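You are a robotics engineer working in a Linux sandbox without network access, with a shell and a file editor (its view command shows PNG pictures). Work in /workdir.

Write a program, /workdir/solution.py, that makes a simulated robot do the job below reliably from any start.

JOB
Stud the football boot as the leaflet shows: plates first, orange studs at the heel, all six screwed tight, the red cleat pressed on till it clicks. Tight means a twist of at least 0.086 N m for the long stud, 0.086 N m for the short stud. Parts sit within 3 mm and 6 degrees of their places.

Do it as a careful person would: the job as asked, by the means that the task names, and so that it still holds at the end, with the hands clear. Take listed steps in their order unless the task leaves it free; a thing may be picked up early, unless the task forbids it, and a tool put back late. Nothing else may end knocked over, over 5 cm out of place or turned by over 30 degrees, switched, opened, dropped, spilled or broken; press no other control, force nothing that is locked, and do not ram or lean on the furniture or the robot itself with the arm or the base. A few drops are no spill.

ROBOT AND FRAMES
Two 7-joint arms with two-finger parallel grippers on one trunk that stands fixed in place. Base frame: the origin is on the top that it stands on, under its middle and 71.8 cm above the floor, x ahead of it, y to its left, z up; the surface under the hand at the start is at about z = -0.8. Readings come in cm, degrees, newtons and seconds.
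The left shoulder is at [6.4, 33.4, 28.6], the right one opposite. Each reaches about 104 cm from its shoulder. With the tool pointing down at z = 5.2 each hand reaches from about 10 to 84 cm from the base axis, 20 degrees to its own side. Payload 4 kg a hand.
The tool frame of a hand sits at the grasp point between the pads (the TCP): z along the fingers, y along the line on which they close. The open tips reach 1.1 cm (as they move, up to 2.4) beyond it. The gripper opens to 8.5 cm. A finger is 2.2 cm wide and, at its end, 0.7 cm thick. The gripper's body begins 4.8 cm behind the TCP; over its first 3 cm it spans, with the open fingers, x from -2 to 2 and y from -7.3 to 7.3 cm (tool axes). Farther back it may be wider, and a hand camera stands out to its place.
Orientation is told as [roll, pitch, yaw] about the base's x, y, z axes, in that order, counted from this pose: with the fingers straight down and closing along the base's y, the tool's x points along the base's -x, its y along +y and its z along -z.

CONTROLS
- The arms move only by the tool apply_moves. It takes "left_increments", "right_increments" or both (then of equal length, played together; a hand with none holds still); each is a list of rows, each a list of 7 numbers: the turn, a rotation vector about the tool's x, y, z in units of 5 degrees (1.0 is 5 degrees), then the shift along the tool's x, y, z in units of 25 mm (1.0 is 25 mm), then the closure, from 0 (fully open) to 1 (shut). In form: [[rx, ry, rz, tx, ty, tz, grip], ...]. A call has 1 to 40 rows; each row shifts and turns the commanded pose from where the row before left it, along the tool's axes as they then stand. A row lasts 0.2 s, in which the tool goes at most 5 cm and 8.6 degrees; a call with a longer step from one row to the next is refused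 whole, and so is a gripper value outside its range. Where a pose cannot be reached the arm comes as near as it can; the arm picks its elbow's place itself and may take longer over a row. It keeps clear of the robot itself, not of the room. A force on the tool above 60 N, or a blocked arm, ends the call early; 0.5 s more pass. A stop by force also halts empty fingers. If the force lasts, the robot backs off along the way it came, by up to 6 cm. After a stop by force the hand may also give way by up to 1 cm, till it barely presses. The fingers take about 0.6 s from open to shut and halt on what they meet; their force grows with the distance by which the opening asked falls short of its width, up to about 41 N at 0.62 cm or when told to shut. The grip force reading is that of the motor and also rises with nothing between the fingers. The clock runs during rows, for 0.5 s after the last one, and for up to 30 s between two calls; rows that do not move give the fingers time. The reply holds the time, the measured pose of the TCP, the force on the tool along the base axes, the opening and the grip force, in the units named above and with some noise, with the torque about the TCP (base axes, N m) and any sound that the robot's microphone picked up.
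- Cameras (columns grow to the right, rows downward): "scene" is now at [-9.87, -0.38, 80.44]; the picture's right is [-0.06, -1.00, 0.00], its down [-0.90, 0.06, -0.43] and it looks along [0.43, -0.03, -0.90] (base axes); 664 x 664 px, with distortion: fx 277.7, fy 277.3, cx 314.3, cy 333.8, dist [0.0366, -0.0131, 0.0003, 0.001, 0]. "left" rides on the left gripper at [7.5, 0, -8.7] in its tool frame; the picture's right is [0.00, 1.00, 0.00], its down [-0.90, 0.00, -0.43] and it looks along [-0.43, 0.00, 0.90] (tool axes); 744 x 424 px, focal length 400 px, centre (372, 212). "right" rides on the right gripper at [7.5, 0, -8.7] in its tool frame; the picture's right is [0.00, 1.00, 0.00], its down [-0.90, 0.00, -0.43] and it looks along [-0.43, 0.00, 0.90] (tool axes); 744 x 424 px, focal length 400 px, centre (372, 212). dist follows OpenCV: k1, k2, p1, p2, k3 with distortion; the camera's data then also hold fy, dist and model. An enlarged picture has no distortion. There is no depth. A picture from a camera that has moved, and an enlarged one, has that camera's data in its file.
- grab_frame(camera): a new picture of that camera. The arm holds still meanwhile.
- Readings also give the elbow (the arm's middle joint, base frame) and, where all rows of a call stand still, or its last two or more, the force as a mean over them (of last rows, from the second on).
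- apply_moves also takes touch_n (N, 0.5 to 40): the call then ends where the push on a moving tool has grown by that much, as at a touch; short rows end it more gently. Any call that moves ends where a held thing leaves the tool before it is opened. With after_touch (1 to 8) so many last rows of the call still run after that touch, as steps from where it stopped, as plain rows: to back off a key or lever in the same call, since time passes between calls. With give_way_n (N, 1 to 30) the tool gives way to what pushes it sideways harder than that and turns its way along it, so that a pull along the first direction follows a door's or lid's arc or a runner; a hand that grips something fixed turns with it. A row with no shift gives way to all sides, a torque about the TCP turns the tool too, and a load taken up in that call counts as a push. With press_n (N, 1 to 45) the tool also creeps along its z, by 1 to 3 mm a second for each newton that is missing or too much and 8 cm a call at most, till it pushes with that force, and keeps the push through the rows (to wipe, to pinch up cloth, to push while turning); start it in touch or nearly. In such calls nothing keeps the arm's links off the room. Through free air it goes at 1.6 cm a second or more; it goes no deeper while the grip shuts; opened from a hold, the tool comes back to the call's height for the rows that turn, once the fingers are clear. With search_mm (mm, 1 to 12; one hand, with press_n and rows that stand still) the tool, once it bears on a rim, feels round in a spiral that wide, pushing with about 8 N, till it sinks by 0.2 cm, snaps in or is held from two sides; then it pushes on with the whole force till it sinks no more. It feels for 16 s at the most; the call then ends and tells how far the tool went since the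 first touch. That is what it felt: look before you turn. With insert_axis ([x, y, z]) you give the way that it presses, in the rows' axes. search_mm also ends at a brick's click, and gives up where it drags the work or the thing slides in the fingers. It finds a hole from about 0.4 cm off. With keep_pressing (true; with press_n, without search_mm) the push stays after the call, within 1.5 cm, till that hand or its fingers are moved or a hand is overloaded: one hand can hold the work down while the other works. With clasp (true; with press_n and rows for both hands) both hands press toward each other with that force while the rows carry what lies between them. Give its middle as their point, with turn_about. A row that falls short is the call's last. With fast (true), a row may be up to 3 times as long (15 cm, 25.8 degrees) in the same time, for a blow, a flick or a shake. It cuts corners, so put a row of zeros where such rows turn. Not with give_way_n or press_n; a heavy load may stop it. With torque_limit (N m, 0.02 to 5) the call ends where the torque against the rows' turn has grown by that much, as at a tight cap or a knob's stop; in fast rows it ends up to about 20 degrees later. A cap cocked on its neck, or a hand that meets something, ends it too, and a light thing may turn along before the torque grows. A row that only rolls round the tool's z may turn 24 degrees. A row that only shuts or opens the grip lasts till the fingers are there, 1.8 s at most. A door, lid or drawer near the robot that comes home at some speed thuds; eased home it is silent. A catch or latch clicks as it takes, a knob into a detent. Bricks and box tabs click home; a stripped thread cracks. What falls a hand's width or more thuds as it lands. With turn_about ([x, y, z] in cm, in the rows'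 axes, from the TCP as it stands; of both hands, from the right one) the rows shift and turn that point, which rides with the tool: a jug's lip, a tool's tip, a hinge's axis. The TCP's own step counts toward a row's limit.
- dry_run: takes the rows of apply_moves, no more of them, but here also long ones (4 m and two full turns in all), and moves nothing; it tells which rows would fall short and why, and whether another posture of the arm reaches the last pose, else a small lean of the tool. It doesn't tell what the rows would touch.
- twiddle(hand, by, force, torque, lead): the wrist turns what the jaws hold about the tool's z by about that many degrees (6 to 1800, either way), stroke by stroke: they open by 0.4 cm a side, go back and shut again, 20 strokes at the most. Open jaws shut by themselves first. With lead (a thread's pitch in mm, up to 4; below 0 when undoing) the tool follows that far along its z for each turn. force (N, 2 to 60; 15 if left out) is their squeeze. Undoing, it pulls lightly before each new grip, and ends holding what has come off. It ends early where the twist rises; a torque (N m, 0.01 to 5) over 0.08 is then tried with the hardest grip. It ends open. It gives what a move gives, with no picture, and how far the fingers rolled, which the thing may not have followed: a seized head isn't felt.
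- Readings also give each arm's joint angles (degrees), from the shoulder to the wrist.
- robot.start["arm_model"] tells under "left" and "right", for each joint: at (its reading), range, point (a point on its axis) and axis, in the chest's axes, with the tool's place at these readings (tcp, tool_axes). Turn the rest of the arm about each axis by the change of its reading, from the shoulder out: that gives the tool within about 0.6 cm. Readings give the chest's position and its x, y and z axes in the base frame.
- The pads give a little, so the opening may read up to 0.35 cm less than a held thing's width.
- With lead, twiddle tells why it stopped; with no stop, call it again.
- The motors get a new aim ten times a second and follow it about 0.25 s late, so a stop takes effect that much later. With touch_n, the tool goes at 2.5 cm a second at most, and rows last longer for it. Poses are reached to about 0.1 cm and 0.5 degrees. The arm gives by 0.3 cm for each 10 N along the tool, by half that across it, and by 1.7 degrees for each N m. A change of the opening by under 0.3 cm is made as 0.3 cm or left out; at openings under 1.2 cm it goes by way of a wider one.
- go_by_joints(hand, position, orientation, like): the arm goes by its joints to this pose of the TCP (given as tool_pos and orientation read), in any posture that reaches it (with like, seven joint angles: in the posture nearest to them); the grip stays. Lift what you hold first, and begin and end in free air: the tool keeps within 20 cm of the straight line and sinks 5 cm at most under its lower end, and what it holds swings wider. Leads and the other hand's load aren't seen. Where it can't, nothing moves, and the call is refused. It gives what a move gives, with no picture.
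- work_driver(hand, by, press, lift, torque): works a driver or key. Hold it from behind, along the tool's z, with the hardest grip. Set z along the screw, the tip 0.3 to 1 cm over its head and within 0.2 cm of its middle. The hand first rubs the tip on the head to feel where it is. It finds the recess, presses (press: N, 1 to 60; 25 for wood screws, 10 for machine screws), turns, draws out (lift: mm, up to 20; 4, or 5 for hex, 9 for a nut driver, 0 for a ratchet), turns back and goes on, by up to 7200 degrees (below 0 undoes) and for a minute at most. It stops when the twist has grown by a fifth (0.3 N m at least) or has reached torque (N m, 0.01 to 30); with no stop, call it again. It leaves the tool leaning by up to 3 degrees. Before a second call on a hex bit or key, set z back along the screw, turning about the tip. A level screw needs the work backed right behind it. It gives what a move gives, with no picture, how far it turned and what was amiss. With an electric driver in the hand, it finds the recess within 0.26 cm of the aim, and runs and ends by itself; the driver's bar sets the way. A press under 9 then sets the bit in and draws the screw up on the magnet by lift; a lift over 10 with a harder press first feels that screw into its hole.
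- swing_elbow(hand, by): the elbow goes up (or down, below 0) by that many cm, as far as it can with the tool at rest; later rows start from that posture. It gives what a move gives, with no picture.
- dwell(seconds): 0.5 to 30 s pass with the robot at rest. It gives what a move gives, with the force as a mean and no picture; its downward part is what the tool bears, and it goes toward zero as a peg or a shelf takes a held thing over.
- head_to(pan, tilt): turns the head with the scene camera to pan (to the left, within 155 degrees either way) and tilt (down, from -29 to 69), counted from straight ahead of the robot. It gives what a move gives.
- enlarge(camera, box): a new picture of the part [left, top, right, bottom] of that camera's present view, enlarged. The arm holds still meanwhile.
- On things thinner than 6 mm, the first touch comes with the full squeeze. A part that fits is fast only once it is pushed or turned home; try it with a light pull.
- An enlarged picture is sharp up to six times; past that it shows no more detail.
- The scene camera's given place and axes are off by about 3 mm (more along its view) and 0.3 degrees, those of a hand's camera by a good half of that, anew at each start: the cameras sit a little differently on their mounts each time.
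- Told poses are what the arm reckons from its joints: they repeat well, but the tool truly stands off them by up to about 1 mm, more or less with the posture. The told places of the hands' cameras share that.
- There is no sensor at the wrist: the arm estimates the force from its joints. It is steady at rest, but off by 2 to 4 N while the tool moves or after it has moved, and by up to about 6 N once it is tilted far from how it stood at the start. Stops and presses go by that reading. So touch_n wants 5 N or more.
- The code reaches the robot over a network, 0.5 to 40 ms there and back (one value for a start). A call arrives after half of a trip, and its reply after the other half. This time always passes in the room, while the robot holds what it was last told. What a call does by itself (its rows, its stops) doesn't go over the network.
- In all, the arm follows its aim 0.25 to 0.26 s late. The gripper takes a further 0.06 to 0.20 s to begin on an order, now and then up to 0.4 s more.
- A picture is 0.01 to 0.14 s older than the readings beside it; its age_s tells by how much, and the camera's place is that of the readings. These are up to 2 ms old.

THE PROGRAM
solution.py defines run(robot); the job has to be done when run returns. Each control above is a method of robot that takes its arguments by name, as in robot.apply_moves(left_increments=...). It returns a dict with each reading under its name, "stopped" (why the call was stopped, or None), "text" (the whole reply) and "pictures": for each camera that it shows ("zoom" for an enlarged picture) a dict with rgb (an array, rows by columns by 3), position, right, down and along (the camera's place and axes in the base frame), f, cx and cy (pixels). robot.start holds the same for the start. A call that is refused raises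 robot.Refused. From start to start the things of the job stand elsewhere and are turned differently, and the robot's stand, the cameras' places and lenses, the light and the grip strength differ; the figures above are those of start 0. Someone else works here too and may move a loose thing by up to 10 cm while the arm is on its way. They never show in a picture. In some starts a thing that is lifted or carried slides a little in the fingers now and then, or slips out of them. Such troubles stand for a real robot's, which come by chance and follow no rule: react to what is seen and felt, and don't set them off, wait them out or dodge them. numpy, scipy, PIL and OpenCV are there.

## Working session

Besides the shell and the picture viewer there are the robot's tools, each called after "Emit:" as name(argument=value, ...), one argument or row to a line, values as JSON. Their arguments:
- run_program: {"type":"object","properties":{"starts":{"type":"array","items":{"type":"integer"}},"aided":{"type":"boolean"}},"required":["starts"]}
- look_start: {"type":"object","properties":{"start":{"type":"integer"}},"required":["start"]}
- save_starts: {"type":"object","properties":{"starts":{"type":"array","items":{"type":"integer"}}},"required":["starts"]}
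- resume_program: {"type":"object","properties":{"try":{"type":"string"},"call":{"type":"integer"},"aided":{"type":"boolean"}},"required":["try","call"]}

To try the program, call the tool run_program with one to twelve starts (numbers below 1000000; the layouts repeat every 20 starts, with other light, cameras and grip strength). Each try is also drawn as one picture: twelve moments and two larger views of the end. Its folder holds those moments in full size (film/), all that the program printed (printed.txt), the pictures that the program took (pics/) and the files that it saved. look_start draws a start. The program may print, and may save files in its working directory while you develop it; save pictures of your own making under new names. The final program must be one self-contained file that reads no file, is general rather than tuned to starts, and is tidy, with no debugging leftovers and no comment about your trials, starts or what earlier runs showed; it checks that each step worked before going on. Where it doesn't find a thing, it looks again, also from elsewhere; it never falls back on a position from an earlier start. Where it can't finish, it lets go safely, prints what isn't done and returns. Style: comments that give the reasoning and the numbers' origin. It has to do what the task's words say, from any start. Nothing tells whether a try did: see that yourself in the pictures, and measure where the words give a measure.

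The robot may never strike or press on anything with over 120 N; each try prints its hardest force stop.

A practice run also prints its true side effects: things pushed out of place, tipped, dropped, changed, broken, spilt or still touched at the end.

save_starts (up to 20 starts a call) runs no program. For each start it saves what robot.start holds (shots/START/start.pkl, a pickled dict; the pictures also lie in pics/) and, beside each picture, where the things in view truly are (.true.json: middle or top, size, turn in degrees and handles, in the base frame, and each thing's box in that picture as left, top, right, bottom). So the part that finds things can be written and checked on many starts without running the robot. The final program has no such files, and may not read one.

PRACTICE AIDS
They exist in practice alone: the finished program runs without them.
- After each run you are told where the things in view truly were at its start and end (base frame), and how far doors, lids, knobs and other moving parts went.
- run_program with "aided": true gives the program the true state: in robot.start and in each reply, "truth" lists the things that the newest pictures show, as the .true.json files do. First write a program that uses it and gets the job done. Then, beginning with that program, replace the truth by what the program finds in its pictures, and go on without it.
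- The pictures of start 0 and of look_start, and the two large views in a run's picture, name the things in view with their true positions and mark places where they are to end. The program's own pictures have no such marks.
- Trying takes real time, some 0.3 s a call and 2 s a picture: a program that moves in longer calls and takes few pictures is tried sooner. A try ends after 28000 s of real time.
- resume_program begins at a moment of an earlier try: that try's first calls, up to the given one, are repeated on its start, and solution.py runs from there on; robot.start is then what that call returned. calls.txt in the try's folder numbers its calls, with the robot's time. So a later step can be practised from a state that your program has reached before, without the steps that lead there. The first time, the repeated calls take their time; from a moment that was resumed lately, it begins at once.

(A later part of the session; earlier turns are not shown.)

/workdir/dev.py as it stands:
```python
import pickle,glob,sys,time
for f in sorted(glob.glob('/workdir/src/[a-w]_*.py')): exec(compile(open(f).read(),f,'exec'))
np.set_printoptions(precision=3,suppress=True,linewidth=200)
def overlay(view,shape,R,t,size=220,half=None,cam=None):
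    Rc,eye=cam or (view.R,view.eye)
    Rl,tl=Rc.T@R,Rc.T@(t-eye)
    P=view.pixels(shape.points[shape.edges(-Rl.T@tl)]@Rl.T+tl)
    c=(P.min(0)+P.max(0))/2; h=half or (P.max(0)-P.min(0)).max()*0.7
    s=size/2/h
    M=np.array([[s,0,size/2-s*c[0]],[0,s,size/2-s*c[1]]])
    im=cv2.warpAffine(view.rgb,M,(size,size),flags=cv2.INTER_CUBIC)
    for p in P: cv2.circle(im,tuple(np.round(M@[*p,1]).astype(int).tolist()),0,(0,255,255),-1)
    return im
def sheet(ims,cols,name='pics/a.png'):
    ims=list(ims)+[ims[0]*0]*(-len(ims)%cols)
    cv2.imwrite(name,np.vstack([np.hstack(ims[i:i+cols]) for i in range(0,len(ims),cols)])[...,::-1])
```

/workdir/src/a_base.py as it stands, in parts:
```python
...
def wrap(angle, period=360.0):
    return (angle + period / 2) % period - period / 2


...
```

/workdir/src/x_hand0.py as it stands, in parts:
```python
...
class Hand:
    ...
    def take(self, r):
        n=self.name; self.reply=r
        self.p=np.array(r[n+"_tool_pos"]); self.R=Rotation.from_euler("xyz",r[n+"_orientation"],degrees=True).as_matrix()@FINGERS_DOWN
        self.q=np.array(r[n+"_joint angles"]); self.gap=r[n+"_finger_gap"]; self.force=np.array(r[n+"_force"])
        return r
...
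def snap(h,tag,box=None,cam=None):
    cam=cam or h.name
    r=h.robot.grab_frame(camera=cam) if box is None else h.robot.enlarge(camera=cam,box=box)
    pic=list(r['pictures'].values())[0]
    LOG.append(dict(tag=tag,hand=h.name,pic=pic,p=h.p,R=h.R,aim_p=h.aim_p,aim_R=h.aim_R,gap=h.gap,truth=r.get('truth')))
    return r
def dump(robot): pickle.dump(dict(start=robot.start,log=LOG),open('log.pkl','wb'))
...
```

```bash
cd /workdir && cat > src/x_run4.py <<'EOF'
import time
def run(robot):
  try:
    H=Hand(robot,'right'); H.closure=1; T0=time.time()
    def tr(r,tag):
        t=[t for t in r['truth'] if t['name']=='short stud' and t['centre'][2]>10][0]
        b=[t for t in r['truth'] if 'boot' in t['name']]
        extra=[l[:250] for l in r['text'].split('\n') if not l.startswith(('left_','right_','chest','head','clock')) and 'joints allow' not in l]
        print(tag,r['clock'],H.p,r['right_orientation'][2],'F',H.force,'Tz',r['right_wrist_torque'][2],'gap',H.gap,r['right_gripper_force'],'|',t['centre'][:2],t['yaw'],t['foot_top_z'][0],[(x['centre'][:2],x['yaw']) for x in b][:1],extra)
    Z=[248,170,496,311]
    def rows(rs,tag,**kw):
        r=H.take(robot.apply_moves(right_increments=[[float(x) for x in q] for q in rs],**kw))
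        if tag: tr(r,tag)
        return r
    def roll(deg,dz,g,step=22):
        n=int(np.ceil(abs(deg)/step))
        return [[0,0,deg/n/5,0,0,dz/n/2.5,g]]*n
    still=lambda g,n=1:[[0]*6+[g]]*n
    up=lambda d,g:[[0,0,0,0,0,-d/2.5,g]]
    op=1-2.35/8.5; cl=1-1.35/8.5
    A=dict(turn_about=[-.5,0,0])
    last=None
    for k in range(9):
        rows(still(op)+roll(-wrap(210-H.reply['right_orientation'][2]),0,op,8)+still(op)+still(cl),'',**A)
        r=rows(roll(66,0,cl,8),'turn',torque_limit=0.3,**A)
        if r['stopped']: 
            rows(still(cl,3),'rest')
            if last: break
            last=1
    snap(H,'s',Z)
  finally: dump(robot)
EOF
cat src/a_base.py src/x_hand0.py src/x_run4.py > solution.py
```

```text
(no output)
```

Emit:
resume_program(
  try="runs/009_start0",
  call=85,
  aided=true,
)

```text
start 0: the program ran to its end; ended at 251 s after 11 calls; force stops 0; side effects: boot stud ball a is still touched; picture: runs/010_start0/film.png
truly, at the start (base frame, cm): football boot middle [24.5, 0.4, 7.2], turned -93.0 degrees; black stud plate middle [27.9, 19.7, 1.7], turned -85.0 degrees; blue stud plate middle [32.1, 28.2, 1.7], turned -85.0 degrees; green stud plate middle [22.2, 27.3, 1.7], turned -85.0 degrees; long stud middle [31.8, -38.3, 0.2], turned -147.0 degrees; long stud middle [39.3, -16.7, 1.0], turned 30.0 degrees; short stud middle [29.4, -23.5, 0.7], turned 149.0 degrees; short stud middle [38.2, -29.5, 0.7], turned -85.0 degrees; short stud middle [25.2, -18.6, 0.7], turned -85.0 degrees; short stud middle [33.1, -22.3, 0.7], turned -43.0 degrees; centre cleat middle [38.9, -25.7, 0.8], turned 40.0 degrees; football boot leaflet middle [55.2, -23.8, 12.4], turned -85.0 degrees; sticker middle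 [37.0, 4.0, -0.8], turned -75.0 degrees
truly, at the end (base frame, cm): football boot middle [24.6, 0.0, 7.2], turned -93.0 degrees; black stud plate middle [27.9, 19.7, 1.7], turned -85.0 degrees; blue stud plate middle [32.1, 28.2, 1.7], turned -85.0 degrees; green stud plate middle [24.0, -8.9, 14.7], turned -94.0 degrees; long stud middle [31.8, -38.3, 0.2], turned -147.0 degrees; short stud middle [26.2, -9.0, 15.3], turned 65.0 degrees; short stud middle [38.2, -29.5, 0.7], turned -85.0 degrees; short stud middle [25.2, -18.6, 0.7], turned -85.0 degrees; short stud middle [33.1, -22.3, 0.7], turned -43.0 degrees; centre cleat middle [38.9, -25.7, 0.8], turned 40.0 degrees; boot stud board middle [31.7, -24.1, -0.4], turned -85.0 degrees; sticker middle [37.0, 4.0, -0.8], turned -75.0 degrees; football boot leaflet middle [55.2, -23.8, 12.4], turned -85.0 degrees; right desk drawer middle [9.3, -24.5, -10.3], slid to 0.0 (shut 0.0, open 26.0); stud plate board middle [27.5, 23.7, 0.2], turned -85.0 degrees; lamp head middle [65.0, 46.0, 33.5], turned to 0.1 degrees (shut 0.0, open 30.0)
truly, parts that move: right desk drawer slides from 0 (shut) to 260 (open) mm: 0 at the start, 0 to 0 on the way, 0 at the end; lamp head turns from 0 (shut) to 30 (open) degrees: 0.1 at the start, 0.1 to 0.1 on the way, 0.1 at the end
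turn 232.6 [26.57 -8.93 17.33] 144.3 F [-1.4  1.3 -1.1] Tz 0.16 gap 1.76 20.7 | [26.1, -8.6] 86.0 14.6 [([24.5, 0.3], -93.0)] []
turn 239.6 [26.52 -8.98 17.34] 143.8 F [-0.2 -2.6 -0.2] Tz 0.11 gap 1.68 17.1 | [26.1, -8.7] 78.0 14.6 [([24.5, 0.2], -93.0)] []
turn 244.8 [26.71 -8.68 17.29] -172.3 F [-2.1  3.   0.1] Tz 0.08 gap 1.68 19.2 | [26.1, -8.8] 78.0 14.6 [([24.5, 0.1], -93.0)] ['stopped in row 5 (right hand): the torque grew by the amount asked; the commanded pose is now the measured one']
rest 246.0 [26.73 -8.7  17.27] -172.5 F [-2.9  2.5  0.3] Tz 0.17 gap 1.68 19.6 | [26.1, -8.8] 77.0 14.6 [([24.6, 0.1], -93.0)] []
turn 250.0 [26.77 -8.93 17.11] 177.2 F [-0.9  1.3 -1.4] Tz 0.14 gap 1.72 20.8 | [26.2, -8.9] 69.0 14.6 [([24.6, 0.0], -93.0)] ['stopped in row 6 (right hand): the torque grew by the amount asked; the commanded pose is now the measured one']
rest 251.1 [26.77 -8.97 17.06] 177.3 F [-0.3 -0.3 -2.5] Tz 0.1 gap 1.68 20.0 | [26.2, -9.0] 65.0 14.6 [([24.6, 0.0], -93.0)] []
```

```bash
cd /workdir && python - <<'EOF'
s=open('src/x_run4.py').read()
i=s.index("    last=None"); j=s.index("    snap(H,'s',Z)\n  finally")
s=s[:i]+'''    back=lambda g:rows(still(op)+roll(-wrap(210-H.reply['right_orientation'][2]),0,op,8)+still(op)+still(g)+still(g,3),'back',**A)
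    back(cl)
    rows(roll(40,0,cl,8)+still(cl,3),'turn',**A)
    back(cl)
    for k in range(22): rows(roll(3,0,cl,3)+still(cl,3),'s',**A)
'''+s[j:]
s=s.replace("H.p,r['right_orientation'][2],'F',H.force,'Tz',r['right_wrist_torque'][2]","H.p,r['right_orientation'][2],'F',H.force,'T',r['right_wrist_torque']")
open('src/x_run5.py','w').write(s)
EOF
cat src/a_base.py src/x_hand0.py src/x_run5.py > solution.py
```

```text
(no output)
```

Emit:
resume_program(
  try="runs/009_start0",
  call=85,
  aided=true,
)

```text
start 0: the program ran to its end; ended at 265 s after 26 calls; force stops 0; side effects: boot stud ball a is still touched; picture: runs/011_start0/film.png
truly, at the start (base frame, cm): football boot middle [24.5, 0.4, 7.2], turned -93.0 degrees; black stud plate middle [27.9, 19.7, 1.7], turned -85.0 degrees; blue stud plate middle [32.1, 28.2, 1.7], turned -85.0 degrees; green stud plate middle [22.2, 27.3, 1.7], turned -85.0 degrees; long stud middle [31.8, -38.3, 0.2], turned -147.0 degrees; long stud middle [39.3, -16.7, 1.0], turned 30.0 degrees; short stud middle [29.4, -23.5, 0.7], turned 149.0 degrees; short stud middle [38.2, -29.5, 0.7], turned -85.0 degrees; short stud middle [25.2, -18.6, 0.7], turned -85.0 degrees; short stud middle [33.1, -22.3, 0.7], turned -43.0 degrees; centre cleat middle [38.9, -25.7, 0.8], turned 40.0 degrees; football boot leaflet middle [55.2, -23.8, 12.4], turned -85.0 degrees; sticker middle [37.0, 4.0, -0.8], turned -75.0 degrees
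truly, at the end (base frame, cm): football boot middle [24.5, 0.3, 7.2], turned -93.0 degrees; black stud plate middle [27.9, 19.7, 1.7], turned -85.0 degrees; blue stud plate middle [32.1, 28.2, 1.7], turned -85.0 degrees; green stud plate middle [24.0, -8.6, 14.7], turned -94.0 degrees; long stud middle [31.8, -38.3, 0.2], turned -147.0 degrees; short stud middle [26.1, -8.6, 15.3], turned 91.0 degrees; short stud middle [38.2, -29.5, 0.7], turned -85.0 degrees; short stud middle [25.2, -18.6, 0.7], turned -85.0 degrees; short stud middle [33.1, -22.3, 0.7], turned -43.0 degrees; centre cleat middle [38.9, -25.7, 0.8], turned 40.0 degrees; boot stud board middle [31.7, -24.1, -0.4], turned -85.0 degrees; sticker middle [37.0, 4.0, -0.8], turned -75.0 degrees; football boot leaflet middle [55.2, -23.8, 12.4], turned -85.0 degrees; right desk drawer middle [9.3, -24.5, -10.3], slid to 0.0 (shut 0.0, open 26.0); stud plate board middle [27.5, 23.7, 0.2], turned -85.0 degrees; lamp head middle [65.0, 46.0, 33.5], turned to 0.1 degrees (shut 0.0, open 30.0)
truly, parts that move: right desk drawer slides from 0 (shut) to 260 (open) mm: 0 at the start, 0 to 0 on the way, 0 at the end; lamp head turns from 0 (shut) to 30 (open) degrees: 0.1 at the start, 0.1 to 0.1 on the way, 0.1 at the end
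164.8 F [0.1 1.1 0.1] T [-0.35, -0.06, 0.11] gap 1.76 20.4 | [26.1, -8.6] 92.0 14.6 [([24.5, 0.3], -93.0)] []
s 243.6 [26.63 -8.48 17.36] -167.9 F [0.4 1.5 0.8] T [-0.3, -0.05, 0.1] gap 1.76 21.3 | [26.1, -8.6] 92.0 14.6 [([24.5, 0.3], -93.0)] []
s 244.9 [26.68 -8.51 17.37] -170.6 F [-0.2  1.9 -0.5] T [-0.56, -0.21, 0.14] gap 1.76 21.1 | [26.1, -8.6] 92.0 14.6 [([24.5, 0.3], -93.0)] []
s 246.3 [26.68 -8.53 17.38] -173.6 F [-0.3  1.5 -1.2] T [-0.49, -0.19, 0.15] gap 1.81 21.9 | [26.1, -8.6] 92.0 14.6 [([24.5, 0.3], -93.0)] []
s 247.6 [26.69 -8.56 17.39] -176.8 F [ 0.8  2.  -1.6] T [-0.49, -0.01, 0.13] gap 1.81 21.8 | [26.1, -8.6] 92.0 14.6 [([24.5, 0.3], -93.0)] []
s 248.9 [26.71 -8.62 17.41] -179.8 F [ 1.1 -0.3 -1. ] T [-0.27, 0.07, 0.16] gap 1.81 21.6 | [26.1, -8.6] 92.0 14.6 [([24.5, 0.3], -93.0)] []
s 250.3 [26.71 -8.65 17.42] 177.2 F [ 0.4  1.3 -1.5] T [-0.43, 0.1, 0.18] gap 1.81 21.8 | [26.1, -8.6] 92.0 14.6 [([24.5, 0.3], -93.0)] []
s 251.6 [26.7  -8.67 17.41] 174.1 F [ 0.9  0.5 -0.8] T [-0.28, 0.09, 0.02] gap 1.76 21.5 | [26.1, -8.6] 92.0 14.6 [([24.5, 0.3], -93.0)] []
s 253.0 [26.69 -8.7  17.42] 171.1 F [ 0.3  0.7 -1.8] T [-0.26, -0.04, 0.02] gap 1.76 20.9 | [26.1, -8.6] 92.0 14.6 [([24.5, 0.3], -93.0)] []
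s 254.3 [26.69 -8.73 17.42] 167.8 F [ 3.   0.7 -1.6] T [-0.42, 0.14, -0.01] gap 1.76 20.2 | [26.1, -8.6] 92.0 14.6 [([24.5, 0.3], -93.0)] []
s 255.6 [26.67 -8.76 17.43] 164.8 F [ 0.5  0.5 -1.8] T [-0.19, 0.14, -0.03] gap 1.72 19.2 | [26.1, -8.6] 92.0 14.6 [([24.5, 0.3], -93.0)] []
s 257.0 [26.68 -8.8  17.45] 161.6 F [ 2.  -0.7 -2.1] T [-0.18, -0.01, -0.01] gap 1.68 18.5 | [26.1, -8.6] 92.0 14.6 [([24.5, 0.3], -93.0)] []
s 258.3 [26.65 -8.81 17.45] 159.0 F [ 1.5 -1.3 -2.2] T [-0.37, 0.1, 0.02] gap 1.64 18.4 | [26.1, -8.6] 92.0 14.6 [([24.5, 0.3], -93.0)] []
s 259.7 [26.62 -8.84 17.38] 156.3 F [ 1.3 -1.1 -1.4] T [-0.43, 0.01, 0.15] gap 1.68 18.3 | [26.1, -8.6] 91.0 14.6 [([24.5, 0.3], -93.0)] []
s 261.0 [26.57 -8.85 17.38] 153.2 F [ 0.7 -1.9 -0.3] T [-0.25, 0.05, 0.21] gap 1.72 19.3 | [26.1, -8.6] 91.0 14.6 [([24.5, 0.3], -93.0)] []
s 262.3 [26.53 -8.87 17.35] 150.2 F [-1.8 -0.9 -2.5] T [-0.32, -0.03, 0.16] gap 1.76 19.9 | [26.1, -8.6] 91.0 14.6 [([24.5, 0.3], -93.0)] []
s 263.7 [26.53 -8.9  17.35] 147.3 F [ 0.2  1.2 -1.5] T [-0.42, -0.05, 0.13] gap 1.76 20.6 | [26.1, -8.6] 91.0 14.6 [([24.5, 0.3], -93.0)] []
s 265.0 [26.51 -8.92 17.36] 144.1 F [-1.1  0.7 -1.2] T [-0.34, -0.03, 0.07] gap 1.76 20.8 | [26.1, -8.6] 91.0 14.6 [([24.5, 0.3], -93.0)] []
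```

```bash
cd /workdir && cut -c1-200 runs/011_start0/printed.txt | head -12; grep -h -i "twiddle\|rolled\|twist" runs/00[78]_start0/printed.txt | cut -c1-500 | head -20
```

```text
back 229.3 [26.63 -8.24 17.4 ] -149.7 F [ 0.   3.6 -2.9] T [-0.01, -0.07, 0.05] gap 1.68 18.0 | [26.1, -8.5] 144.0 14.6 [([24.5, 0.4], -93.0)] []
turn 231.4 [26.65 -8.66 17.36] 170.1 F [-0.5  2.3 -1.4] T [-0.54, -0.07, 0.16] gap 1.68 18.3 | [26.1, -8.6] 105.0 14.6 [([24.5, 0.4], -93.0)] []
back 234.8 [26.56 -8.29 17.37] -149.8 F [ 0.3  0.9 -0.7] T [-0.19, 0.05, 0.12] gap 1.72 18.7 | [26.1, -8.6] 103.0 14.6 [([24.5, 0.3], -93.0)] []
s 236.1 [26.61 -8.33 17.35] -152.9 F [-1.8  0.2 -0.7] T [-0.18, -0.13, 0.11] gap 1.68 18.9 | [26.1, -8.6] 97.0 14.6 [([24.5, 0.3], -93.0)] []
s 237.5 [26.63 -8.37 17.35] -155.8 F [ 1.1  0.6 -1.3] T [-0.18, -0.07, 0.25] gap 1.72 19.8 | [26.1, -8.6] 96.0 14.6 [([24.5, 0.3], -93.0)] []
s 239.6 [26.64 -8.42 17.34] -158.9 F [ 1.9  2.1 -1.1] T [-0.31, 0.15, 0.15] gap 1.68 18.9 | [26.1, -8.6] 92.0 14.6 [([24.5, 0.3], -93.0)] []
s 240.9 [26.61 -8.43 17.34] -161.9 F [ 0.5  0.7 -0.8] T [-0.33, 0.05, 0.17] gap 1.72 19.5 | [26.1, -8.6] 92.0 14.6 [([24.5, 0.3], -93.0)] []
s 242.2 [26.62 -8.45 17.35] -164.8 F [0.1 1.1 0.1] T [-0.35, -0.06, 0.11] gap 1.76 20.4 | [26.1, -8.6] 92.0 14.6 [([24.5, 0.3], -93.0)] []
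s 243.6 [26.63 -8.48 17.36] -167.9 F [0.4 1.5 0.8] T [-0.3, -0.05, 0.1] gap 1.76 21.3 | [26.1, -8.6] 92.0 14.6 [([24.5, 0.3], -93.0)] []
s 244.9 [26.68 -8.51 17.37] -170.6 F [-0.2  1.9 -0.5] T [-0.56, -0.21, 0.14] gap 1.76 21.1 | [26.1, -8.6] 92.0 14.6 [([24.5, 0.3], -93.0)] []
s 246.3 [26.68 -8.53 17.38] -173.6 F [-0.3  1.5 -1.2] T [-0.49, -0.19, 0.15] gap 1.81 21.9 | [26.1, -8.6] 92.0 14.6 [([24.5, 0.3], -93.0)] []
s 247.6 [26.69 -8.56 17.39] -176.8 F [ 0.8  2.  -1.6] T [-0.49, -0.01, 0.13] gap 1.81 21.8 | [26.1, -8.6] 92.0 14.6 [([24.5, 0.3], -93.0)] []
{'by': 720, 'force': 15} 65 114.6 [26.2  -8.61 18.96] -133.1 F [ 1.8  2.5 -0.8] Tz 0.05 gap 0.0 30.7 q3,7 -30.8 -12.5 | [26.0, -8.7] -76.0 15.0 ['fingers rolled: 0.0', 'strokes: 0', 'stopped: the grip shut on nothing']
{'by': 720, 'force': 15, 'lead': 0.8} 69 116.7 [26.21 -8.6  18.96] -133.1 F [ 1.9  2.4 -0.8] Tz 0.03 gap 0.0 30.2 q3,7 -30.8 -12.5 | [26.0, -8.7] -76.0 15.0 ['fingers rolled: 0.0', 'strokes: 0', 'stopped: the jaws are shut, and hold nothing']
{'by': 1500, 'force': 15, 'lead': 0.8, 'torque': 0.15} 73 118.7 [26.21 -8.6  18.96] -133.1 F [ 1.9  2.5 -1. ] Tz 0.03 gap 0.0 30.7 q3,7 -30.8 -12.5 | [26.0, -8.7] -76.0 15.0 ['fingers rolled: 0.0', 'strokes: 0', 'stopped: the jaws are shut, and hold nothing']
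{'by': 90, 'force': 15, 'lead': 0.8, 'torque': 0.15} 76 120.8 [26.21 -8.6  18.96] -133.1 F [ 1.7  2.5 -1. ] Tz 0.04 gap 0.0 29.9 q3,7 -30.8 -12.5 | [26.0, -8.7] -76.0 15.0 ['fingers rolled: 0.0', 'strokes: 0', 'stopped: the jaws are shut, and hold nothing']
{'by': 90, 'force': 15, 'lead': 0.8, 'torque': 0.3} 80 122.8 [26.21 -8.6  18.96] -133.1 F [ 1.8  2.5 -1. ] Tz 0.03 gap 0.0 30.8 q3,7 -30.8 -12.5 | [26.0, -8.7] -76.0 15.0 ['fingers rolled: 0.0', 'strokes: 0', 'stopped: the jaws are shut, and hold nothing']
{'by': 90, 'force': 15, 'lead': 0.8, 'torque': 0.5} 84 124.8 [26.21 -8.6  18.96] -133.1 F [ 1.8  2.4 -0.9] Tz 0.05 gap 0.0 30.3 q3,7 -30.8 -12.5 | [26.0, -8.7] -76.0 15.0 ['fingers rolled: 0.0', 'strokes: 0', 'stopped: the jaws are shut, and hold nothing']
{'by': 90, 'force': 15, 'lead': 0.8, 'torque': 1.0} 87 126.9 [26.21 -8.6  18.96] -133.1 F [ 1.9  2.4 -0.9] Tz 0.03 gap 0.0 30.1 q3,7 -30.8 -12.5 | [26.0, -8.7] -76.0 15.0 ['fingers rolled: 0.0', 'strokes: 0', 'stopped: the jaws are shut, and hold nothing']
```

```bash
cd /workdir && tail -3 runs/011_start0/calls.txt; python - <<'EOF'
s=open('src/x_run5.py').read()
i=s.index("    back(cl)\n"); j=s.index("    snap(H,'s',Z)\n  finally")
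s=s[:i]+'''    back(1)
    for k in range(13): rows(roll(5,0,1,2.5)+still(1,3),'s',**A)
    for k in range(3):
        back(1)
        rows(roll(66,0,1,8)+still(1,3),'turn',**A)
'''+s[j:]
open('src/x_run6.py','w').write(s)
EOF
cat src/a_base.py src/x_hand0.py src/x_run6.py > solution.py
```

```text
109 263.7 s apply_moves
110 265.0 s apply_moves
111 265.1 s enlarge
```

Emit:
resume_program(
  try="runs/011_start0",
  call=110,
  aided=true,
)

```text
start 0: the program ran to its end; ended at 312 s after 21 calls; force stops 0; side effects: none; picture: runs/012_start0/film.png
truly, at the start (base frame, cm): football boot middle [24.5, 0.4, 7.2], turned -93.0 degrees; black stud plate middle [27.9, 19.7, 1.7], turned -85.0 degrees; blue stud plate middle [32.1, 28.2, 1.7], turned -85.0 degrees; green stud plate middle [22.2, 27.3, 1.7], turned -85.0 degrees; long stud middle [31.8, -38.3, 0.2], turned -147.0 degrees; long stud middle [39.3, -16.7, 1.0], turned 30.0 degrees; short stud middle [29.4, -23.5, 0.7], turned 149.0 degrees; short stud middle [38.2, -29.5, 0.7], turned -85.0 degrees; short stud middle [25.2, -18.6, 0.7], turned -85.0 degrees; short stud middle [33.1, -22.3, 0.7], turned -43.0 degrees; centre cleat middle [38.9, -25.7, 0.8], turned 40.0 degrees; football boot leaflet middle [55.2, -23.8, 12.4], turned -85.0 degrees; sticker middle [37.0, 4.0, -0.8], turned -75.0 degrees
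truly, at the end (base frame, cm): football boot middle [23.8, 0.1, 7.2], turned -98.0 degrees; black stud plate middle [27.9, 19.7, 1.7], turned -85.0 degrees; blue stud plate middle [32.1, 28.2, 1.7], turned -85.0 degrees; green stud plate middle [22.5, -8.7, 14.7], turned -98.0 degrees; long stud middle [31.8, -38.3, 0.2], turned -147.0 degrees; short stud middle [24.6, -8.9, 15.3], turned 66.0 degrees; short stud middle [38.2, -29.5, 0.7], turned -85.0 degrees; short stud middle [25.2, -18.6, 0.7], turned -85.0 degrees; short stud middle [33.1, -22.3, 0.7], turned -43.0 degrees; centre cleat middle [38.9, -25.7, 0.8], turned 40.0 degrees; boot stud board middle [31.7, -24.1, -0.4], turned -85.0 degrees; sticker middle [37.0, 4.0, -0.8], turned -75.0 degrees; football boot leaflet middle [55.2, -23.8, 12.4], turned -85.0 degrees; right desk drawer middle [9.3, -24.5, -10.3], slid to 0.0 (shut 0.0, open 26.0); stud plate board middle [27.5, 23.7, 0.2], turned -85.0 degrees; lamp head middle [65.0, 46.0, 33.5], turned to 0.1 degrees (shut 0.0, open 30.0)
truly, parts that move: right desk drawer slides from 0 (shut) to 260 (open) mm: 0 at the start, 0 to 0 on the way, 0 at the end; lamp head turns from 0 (shut) to 30 (open) degrees: 0.1 at the start, 0.1 to 0.1 on the way, 0.1 at the end
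68 -8.53 17.42] -164.7 F [ 1.8 -2.6 -0.4] T [-0.43, -0.07, 0.11] gap 1.68 40.9 | [26.1, -8.7] 86.0 14.6 [([24.5, 0.2], -93.0)] []
s 275.4 [26.69 -8.58 17.42] -169.6 F [ 2.2 -2.7  0.1] T [-0.28, 0.11, 0.32] gap 1.68 41.1 | [26.1, -8.7] 82.0 14.6 [([24.5, 0.2], -93.0)] []
s 276.9 [26.72 -8.63 17.41] -174.6 F [ 2.7 -2.8  0.7] T [-0.06, -0.02, 0.43] gap 1.72 40.1 | [26.1, -8.7] 78.0 14.6 [([24.5, 0.2], -93.0)] []
s 278.4 [26.68 -8.67 17.44] -179.7 F [ 1.8 -2.9  0.3] T [-0.15, 0.0, 0.42] gap 1.76 40.5 | [26.1, -8.7] 78.0 14.6 [([24.5, 0.2], -93.0)] []
s 280.0 [26.67 -8.74 17.44] 175.2 F [ 1.  -3.5  0.8] T [-0.04, -0.15, 0.25] gap 1.76 40.9 | [26.1, -8.7] 77.0 14.6 [([24.5, 0.2], -93.0)] []
s 281.5 [26.61 -8.81 17.34] 170.2 F [-0.6 -4.   0.6] T [-0.1, -0.26, 0.27] gap 1.81 41.2 | [26.1, -8.7] 75.0 14.6 [([24.5, 0.2], -93.0)] []
s 283.1 [26.57 -8.85 17.34] 165.2 F [-1.1 -4.  -0.9] T [-0.08, -0.34, 0.17] gap 1.81 40.4 | [26.1, -8.7] 75.0 14.6 [([24.5, 0.2], -93.0)] []
s 284.6 [26.59 -8.89 17.35] 160.1 F [-1.5 -3.8 -0.9] T [-0.04, -0.45, 0.11] gap 1.81 40.3 | [26.1, -8.7] 75.0 14.6 [([24.5, 0.2], -93.0)] []
s 286.1 [26.56 -8.92 17.35] 155.0 F [-2.2 -2.8  0. ] T [-0.24, -0.28, 0.01] gap 1.76 40.9 | [26.1, -8.7] 75.0 14.6 [([24.5, 0.2], -93.0)] []
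s 287.7 [26.53 -8.94 17.36] 149.8 F [-3.9 -2.2  0.1] T [-0.16, -0.43, 0.0] gap 1.72 41.2 | [26.1, -8.7] 75.0 14.6 [([24.5, 0.2], -93.0)] []
s 289.2 [26.5  -8.97 17.37] 144.8 F [-1.5 -4.  -0.2] T [-0.06, -0.24, 0.1] gap 1.68 41.0 | [26.1, -8.7] 75.0 14.6 [([24.5, 0.2], -93.0)] []
back 293.6 [26.65 -8.49 17.37] -150.0 F [ 0.5 -0.8 -0.9] T [-0.32, -0.15, 0.03] gap 1.81 41.0 | [26.1, -8.8] 75.0 14.6 [([24.5, 0.1], -93.0)] []
turn 296.5 [26.5  -9.06 17.38] 144.2 F [-2.5 -1.4 -0.3] T [-0.55, 0.01, 0.15] gap 1.68 40.4 | [26.1, -8.8] 75.0 14.6 [([24.5, 0.1], -93.0)] []
back 300.7 [26.64 -8.5  17.37] -150.0 F [ 2.2 -1.1 -1.8] T [-0.33, 0.07, 0.07] gap 1.81 40.7 | [26.1, -8.9] 75.0 14.6 [([24.5, 0.0], -94.0)] []
turn 303.8 [26.77 -8.95 17.46] 144.0 F [ 1.7  2.5 -0.6] T [-0.42, 0.19, 0.12] gap 0.0 33.0 | [24.7, -8.8] 67.0 14.6 [([23.9, 0.2], -98.0)] ['stopped in row 12 (right hand): the held thing left the tool; the commanded pose is now the measured one']
back 309.1 [26.76 -8.42 17.36] -150.1 F [ 1.9  1.5 -0.6] T [-0.24, 0.35, 0.1] gap 0.0 32.7 | [24.6, -8.9] 66.0 14.6 [([23.8, 0.1], -98.0)] []
turn 312.0 [26.77 -8.95 17.39] 144.0 F [ 0.8  1.3 -1.8] T [-0.38, 0.2, 0.09] gap 0.0 32.7 | [24.6, -8.9] 66.0 14.6 [([23.8, 0.1], -98.0)] []
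```

```bash
cd /workdir && ls runs/004_start0/pics | grep png | tr '\n' ' '; ls runs/002_start0/pics | grep png | tr '\n' ' '; ls runs/006_start0/pics | grep png | tr '\n' ' '; cat t3.py; cat mt.py; cat shots/0/pics/000_scene.json
```

```text
000_left.png 000_right.png 000_scene.png 005_zoom.png 009_zoom.png 012_zoom.png 014_zoom.png 036_right.png 040_right.png 044_right.png 048_right.png 052_zoom.png 056_zoom.png 060_zoom.png 064_zoom.png 068_zoom.png 072_zoom.png 076_zoom.png 080_zoom.png 083_zoom.png 087_zoom.png 089_zoom.png 091_zoom.png 097_zoom.png 100_zoom.png 104_zoom.png 107_zoom.png 111_zoom.png 116_zoom.png 119_zoom.png 123_zoom.png 127_zoom.png 130_zoom.png 134_zoom.png 138_zoom.png 141_zoom.png 000_left.png 000_right.png 000_scene.png 001_zoom.png 002_zoom.png 003_zoom.png 004_zoom.png 005_zoom.png 006_zoom.png 007_zoom.png 008_zoom.png 010_left.png 012_left.png 013_zoom.png 017_right.png 020_right.png 021_zoom.png 022_zoom.png 026_right.png 027_zoom.png 028_zoom.png 000_left.png 000_right.png 000_scene.png 019_zoom.png 022_zoom.png 025_zoom.png 035_zoom.png 041_zoom.png 044_zoom.png 047_zoom.png 050_zoom.png 053_zoom.png 056_zoom.png 058_zoom.png 072_zoom.png 074_zoom.png 082_zoom.png exec(open('dev.py').read())
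L=pickle.load(open('runs/004_start0/log.pkl','rb'))['log']
V=[View(l['pic']) for l in L if l['tag'] in('bootz','boot')]
P=np.array([[23.087,9.315],[26.897,9.118],[24.585,1.614],[21.697,-2.647],[27.032,-2.904],[22.036,-8.219],[26.152,-8.434]])
def mk(d):
    post=Shape([lathe([(d[0],-d[3]),(d[0],-d[2]),(d[1],0)],20)],spacing=.06)
    peg=Shape([lathe([(d[4],-d[6]-.05),(d[4],-d[6]),(d[5],0)],20)],spacing=.06)
    return post,peg
def loc(i):
    def f(x,v):
        R,e=v.corrected(x[16:]);return R.T,R.T@(np.r_[x[2*i:2*i+2],x[15 if i==2 else 14]]-e)
    return f
def go(d,x,re):
    post,peg=mk(d)
    S=[(v,peg if i==2 else post,loc(i)) for v in V for i in range(7) if v.shows(v.project([[*P[i],15.5]]),20)[0]]
    x,sh=fit_edges(S,x,[1]*16+[.3,.3,.001,.3,.3,.3],re);return x,sh,S
x=np.r_[P.ravel(),15.7,15.2,np.zeros(6)]
d=np.array([.25,.17,.1,1.0,.4,.3,.1])
x,sh,S=go(d,x,[.15,.15,.1,.1,.07,.05,.04,.04]);print(x,sh.mean())
def score(d):
    post,peg=mk(d);tot=[]
    for (v,s,l) in S:
        if v.f<500: continue
        s=peg if s.corners[:,0].max()>.33 else post
        R,t=l(x,v);p,n,px,ln,cl=match_edges(v,s,R,t,.04)
        m=((v.pixels(p@R.T+t)-px)*n).sum(1)*t[2]/v.f
        tot.append(np.average(cl*np.exp(-(m/.015)**2),weights=ln))
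    return np.mean(tot)
for it in range(2):
    for k in range(7):
        c=[d[k]+e for e in (np.arange(-.04,.041,.01) if k!=3 else np.arange(-.2,.21,.05))]
        sc=[score(np.r_[d[:k],e,d[k+1:]]) for e in c]; d[k]=c[int(np.argmax(sc))]
    x,sh,S=go(d,x,[.07,.05,.04,.04]);print(d,x[14:],sh.mean())
Q=x[:14].reshape(7,2);h=heading_of(Q[5:].mean(0)-Q[:2].mean(0));print(h,Q[2]);print((Q-Q[2])@turn(UP,h)[:2,:2])
ims=[]
for v,s,l in S[::2]:
    R,t=l(x,v);ims.append(overlay(v,s,R,t,160,cam=(np.eye(3),np.zeros(3))))
sheet(ims,9)
import sys,cv2,numpy as np
# mt.py out cols scale files...
out,cols,sc=sys.argv[1],int(sys.argv[2]),float(sys.argv[3])
fs=sys.argv[4:]
ims=[cv2.imread(f) for f in fs]
ims=[cv2.resize(i,None,fx=sc,fy=sc,interpolation=cv2.INTER_AREA if sc<1 else cv2.INTER_CUBIC) for i in ims]
H=max(i.shape[0] for i in ims);W=max(i.shape[1] for i in ims)
rows=(len(ims)+cols-1)//cols
m=np.zeros((rows*H,cols*W,3),np.uint8)
for k,i in enumerate(ims):
    i=i.copy(); p=fs[k].split('/'); lab=(p[-3].split('_')[-1]+' ' if len(p)>2 else '')+p[-1][:-4]
    cv2.putText(i,lab,(3,12),0,0.4,(0,255,255),1)
    m[k//cols*H:k//cols*H+i.shape[0],k%cols*W:k%cols*W+i.shape[1]]=i
cv2.imwrite(out,m)
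{"position": [-9.87, -0.38, 80.44], "right": [-0.0617, -0.9981, 0.0], "down": [-0.9002, 0.0556, -0.432], "along": [0.4311, -0.0266, -0.9019], "f": 277.7, "cx": 314.3, "cy": 333.8, "fy": 277.3, "dist": [0.0366, -0.0131, 0.0003, 0.001, 0], "model": "radial", "age_s": 0.039}
```

View /workdir/shots/19/pics/000_scene.png

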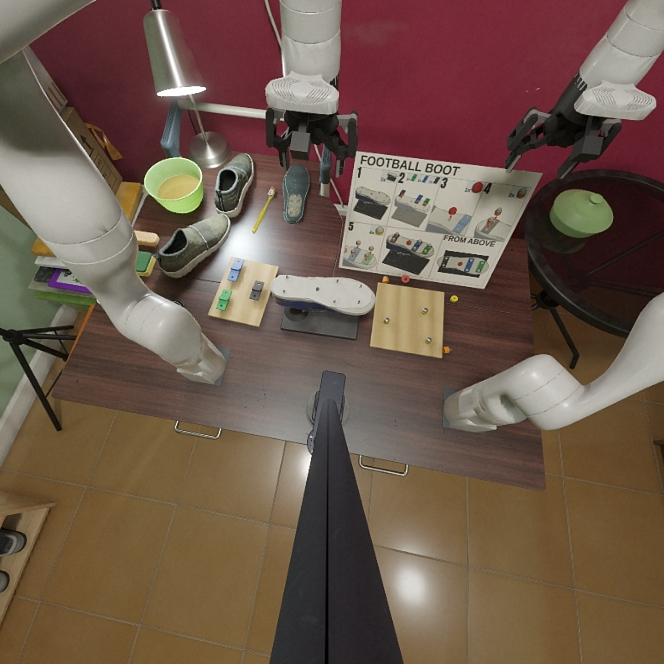

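```bash
cd /workdir && python mt.py pics/a.png 2 0.9 runs/004_start0/pics/036_right.png runs/004_start0/pics/044_right.png runs/006_start0/pics/072_zoom.png runs/006_start0/pics/035_zoom.png runs/004_start0/pics/097_zoom.png runs/004_start0/pics/064_zoom.png; python -c "
import pickle
s=pickle.load(open('shots/0/start.pkl','rb'));print(s['arm_model']['right'])"; cat shots/19/pics/000_scene.true.json | head -c 2500
```

```text
{'at': [27.58, 17.12, 57.64, 78.95, -14.64, 91.5, -151.51], 'range': [[-175.0, 175.0], [-126.0, 126.0], [-175.0, 175.0], [2.0, 145.0], [-175.0, 175.0], [-117.0, 117.0], [-175.0, 175.0]], 'point': [[6.0, -33.0, -12.83], [6.25, -33.48, 0.0], [12.03, -31.17, 20.11], [17.82, -27.77, 40.06], [36.43, -37.15, 40.49], [45.75, -42.18, 40.79], [45.83, -42.13, 24.05]], 'axis': [[0.0, 0.0, 1.0], [-0.463, 0.8864, 0.0], [-0.2609, -0.1363, -0.9557], [0.4678, 0.8482, -0.2486], [-0.8788, 0.4763, -0.0285], [0.4764, 0.8792, 0.0041], [-0.004, -0.0025, 1.0]], 'slides': [False, False, False, False, False, False, False], 'tcp': [45.88, -42.09, 9.84], 'tool_axes': [[-1.0, -0.0007, -0.004], [-0.0007, 1.0, 0.0025], [0.004, 0.0025, -1.0]]}
{"time_s": 0.0, "things": [{"name": "football boot", "centre": [25.3, 5.9, 7.9], "size": [25.4, 12.0, 16.2], "yaw": -88.0, "tilt": 0, "foot_top_z": [-0.1, 16.0], "box": [270, 275, 376, 340]}, {"name": "black stud plate", "centre": [29.1, 25.1, 2.4], "size": [2.6, 5.9, 1.1], "yaw": -94.0, "tilt": 0, "foot_top_z": [1.9, 3.0], "box": [249, 281, 264, 301]}, {"name": "blue stud plate", "centre": [34.6, 32.8, 2.4], "size": [2.6, 7.4, 1.1], "yaw": -94.0, "tilt": 0, "foot_top_z": [1.9, 3.0], "box": [227, 258, 244, 281]}, {"name": "green stud plate", "centre": [24.7, 33.4, 2.4], "size": [2.6, 6.2, 1.1], "yaw": -94.0, "tilt": 0, "foot_top_z": [1.9,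 3.0], "box": [216, 289, 232, 311]}, {"name": "long stud", "centre": [21.2, -28.7, 0.7], "size": [1.8, 1.8, 2.0], "yaw": 16.0, "tilt": 90, "foot_top_z": [-0.5, 1.9], "box": [442, 346, 452, 353]}, {"name": "long stud", "centre": [39.8, -10.5, 0.7], "size": [1.8, 1.8, 2.0], "yaw": 99.0, "tilt": 90, "foot_top_z": [-0.5, 1.9], "box": [383, 276, 389, 284]}, {"name": "short stud", "centre": [22.8, -23.5, 1.4], "size": [1.8, 1.8, 1.5], "yaw": 121.0, "tilt": 0, "foot_top_z": [0.7, 2.2], "box": [425, 337, 432, 345]}, {"name": "short stud", "centre": [36.8, -30.0, 0.6], "size": [1.8, 1.8, 1.5], "yaw": 66.0, "tilt": 180, "foot_top_z": [-0.1, 1.4], "box": [450, 295, 458, 302]}, {"name": "short stud", "centre": [26.6, -12.0, 1.4], "size": [1.8, 1.8, 1.5], "yaw": -9.0, "tilt": 0, "foot_top_z": [0.7, 2.2], "box": [383, 317, 390, 325]}, {"name": "short stud", "centre": [31.4, -22.1, 1.4], "size": [1.8, 1.8, 1.5], "yaw": 51.0, "tilt": 0, "foot_top_z": [0.7, 2.2], "box": [421, 308, 428, 315]}, {"name": "centre cleat", "centre": [41.0, -16.0, 0.8], "size": [2.2, 2.2, 1.6], "yaw": -96.0, "tilt": 148, "foot_top_z": [-0.5, 2.2], "box": [401, 275, 410, 283]}, {"name": "football boot leaflet", "centre": [51.5, -17.5, 13.1], "size": [42.0, 19.3, 26.5], "yaw": -90.0, "tilt": 0, "foot_top_z": [-0.1, 26.4], "box": [338, 149, 543, 289]}, {"name": "sticker", "centre": [36.4, 9.5, -0.1], "size": [4.8, 2.5, 0.0], "yaw": -81.0, "tilt": 0, "foot_top_z": [-0.1, -0.1]}, {"name": "boot stud board", "centre": [28.7, -18.0, 0.3], "size": [19.0, 20.0, 0.8], "yaw": -90.0, "tilt": 0, "foot_top_z": [-0.1, 0.7], "box": [370, 282, 444, 359]}, {"name": "stud plate board", "centre": [29.4, 29.1, 0.9], "size": [15.0, 20.0, 2.0], "yaw": -94.0, "tilt": 0, "foot_top_z": [-0.1, 1.9], "box": [207, 256, 279, 327]}]}
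```

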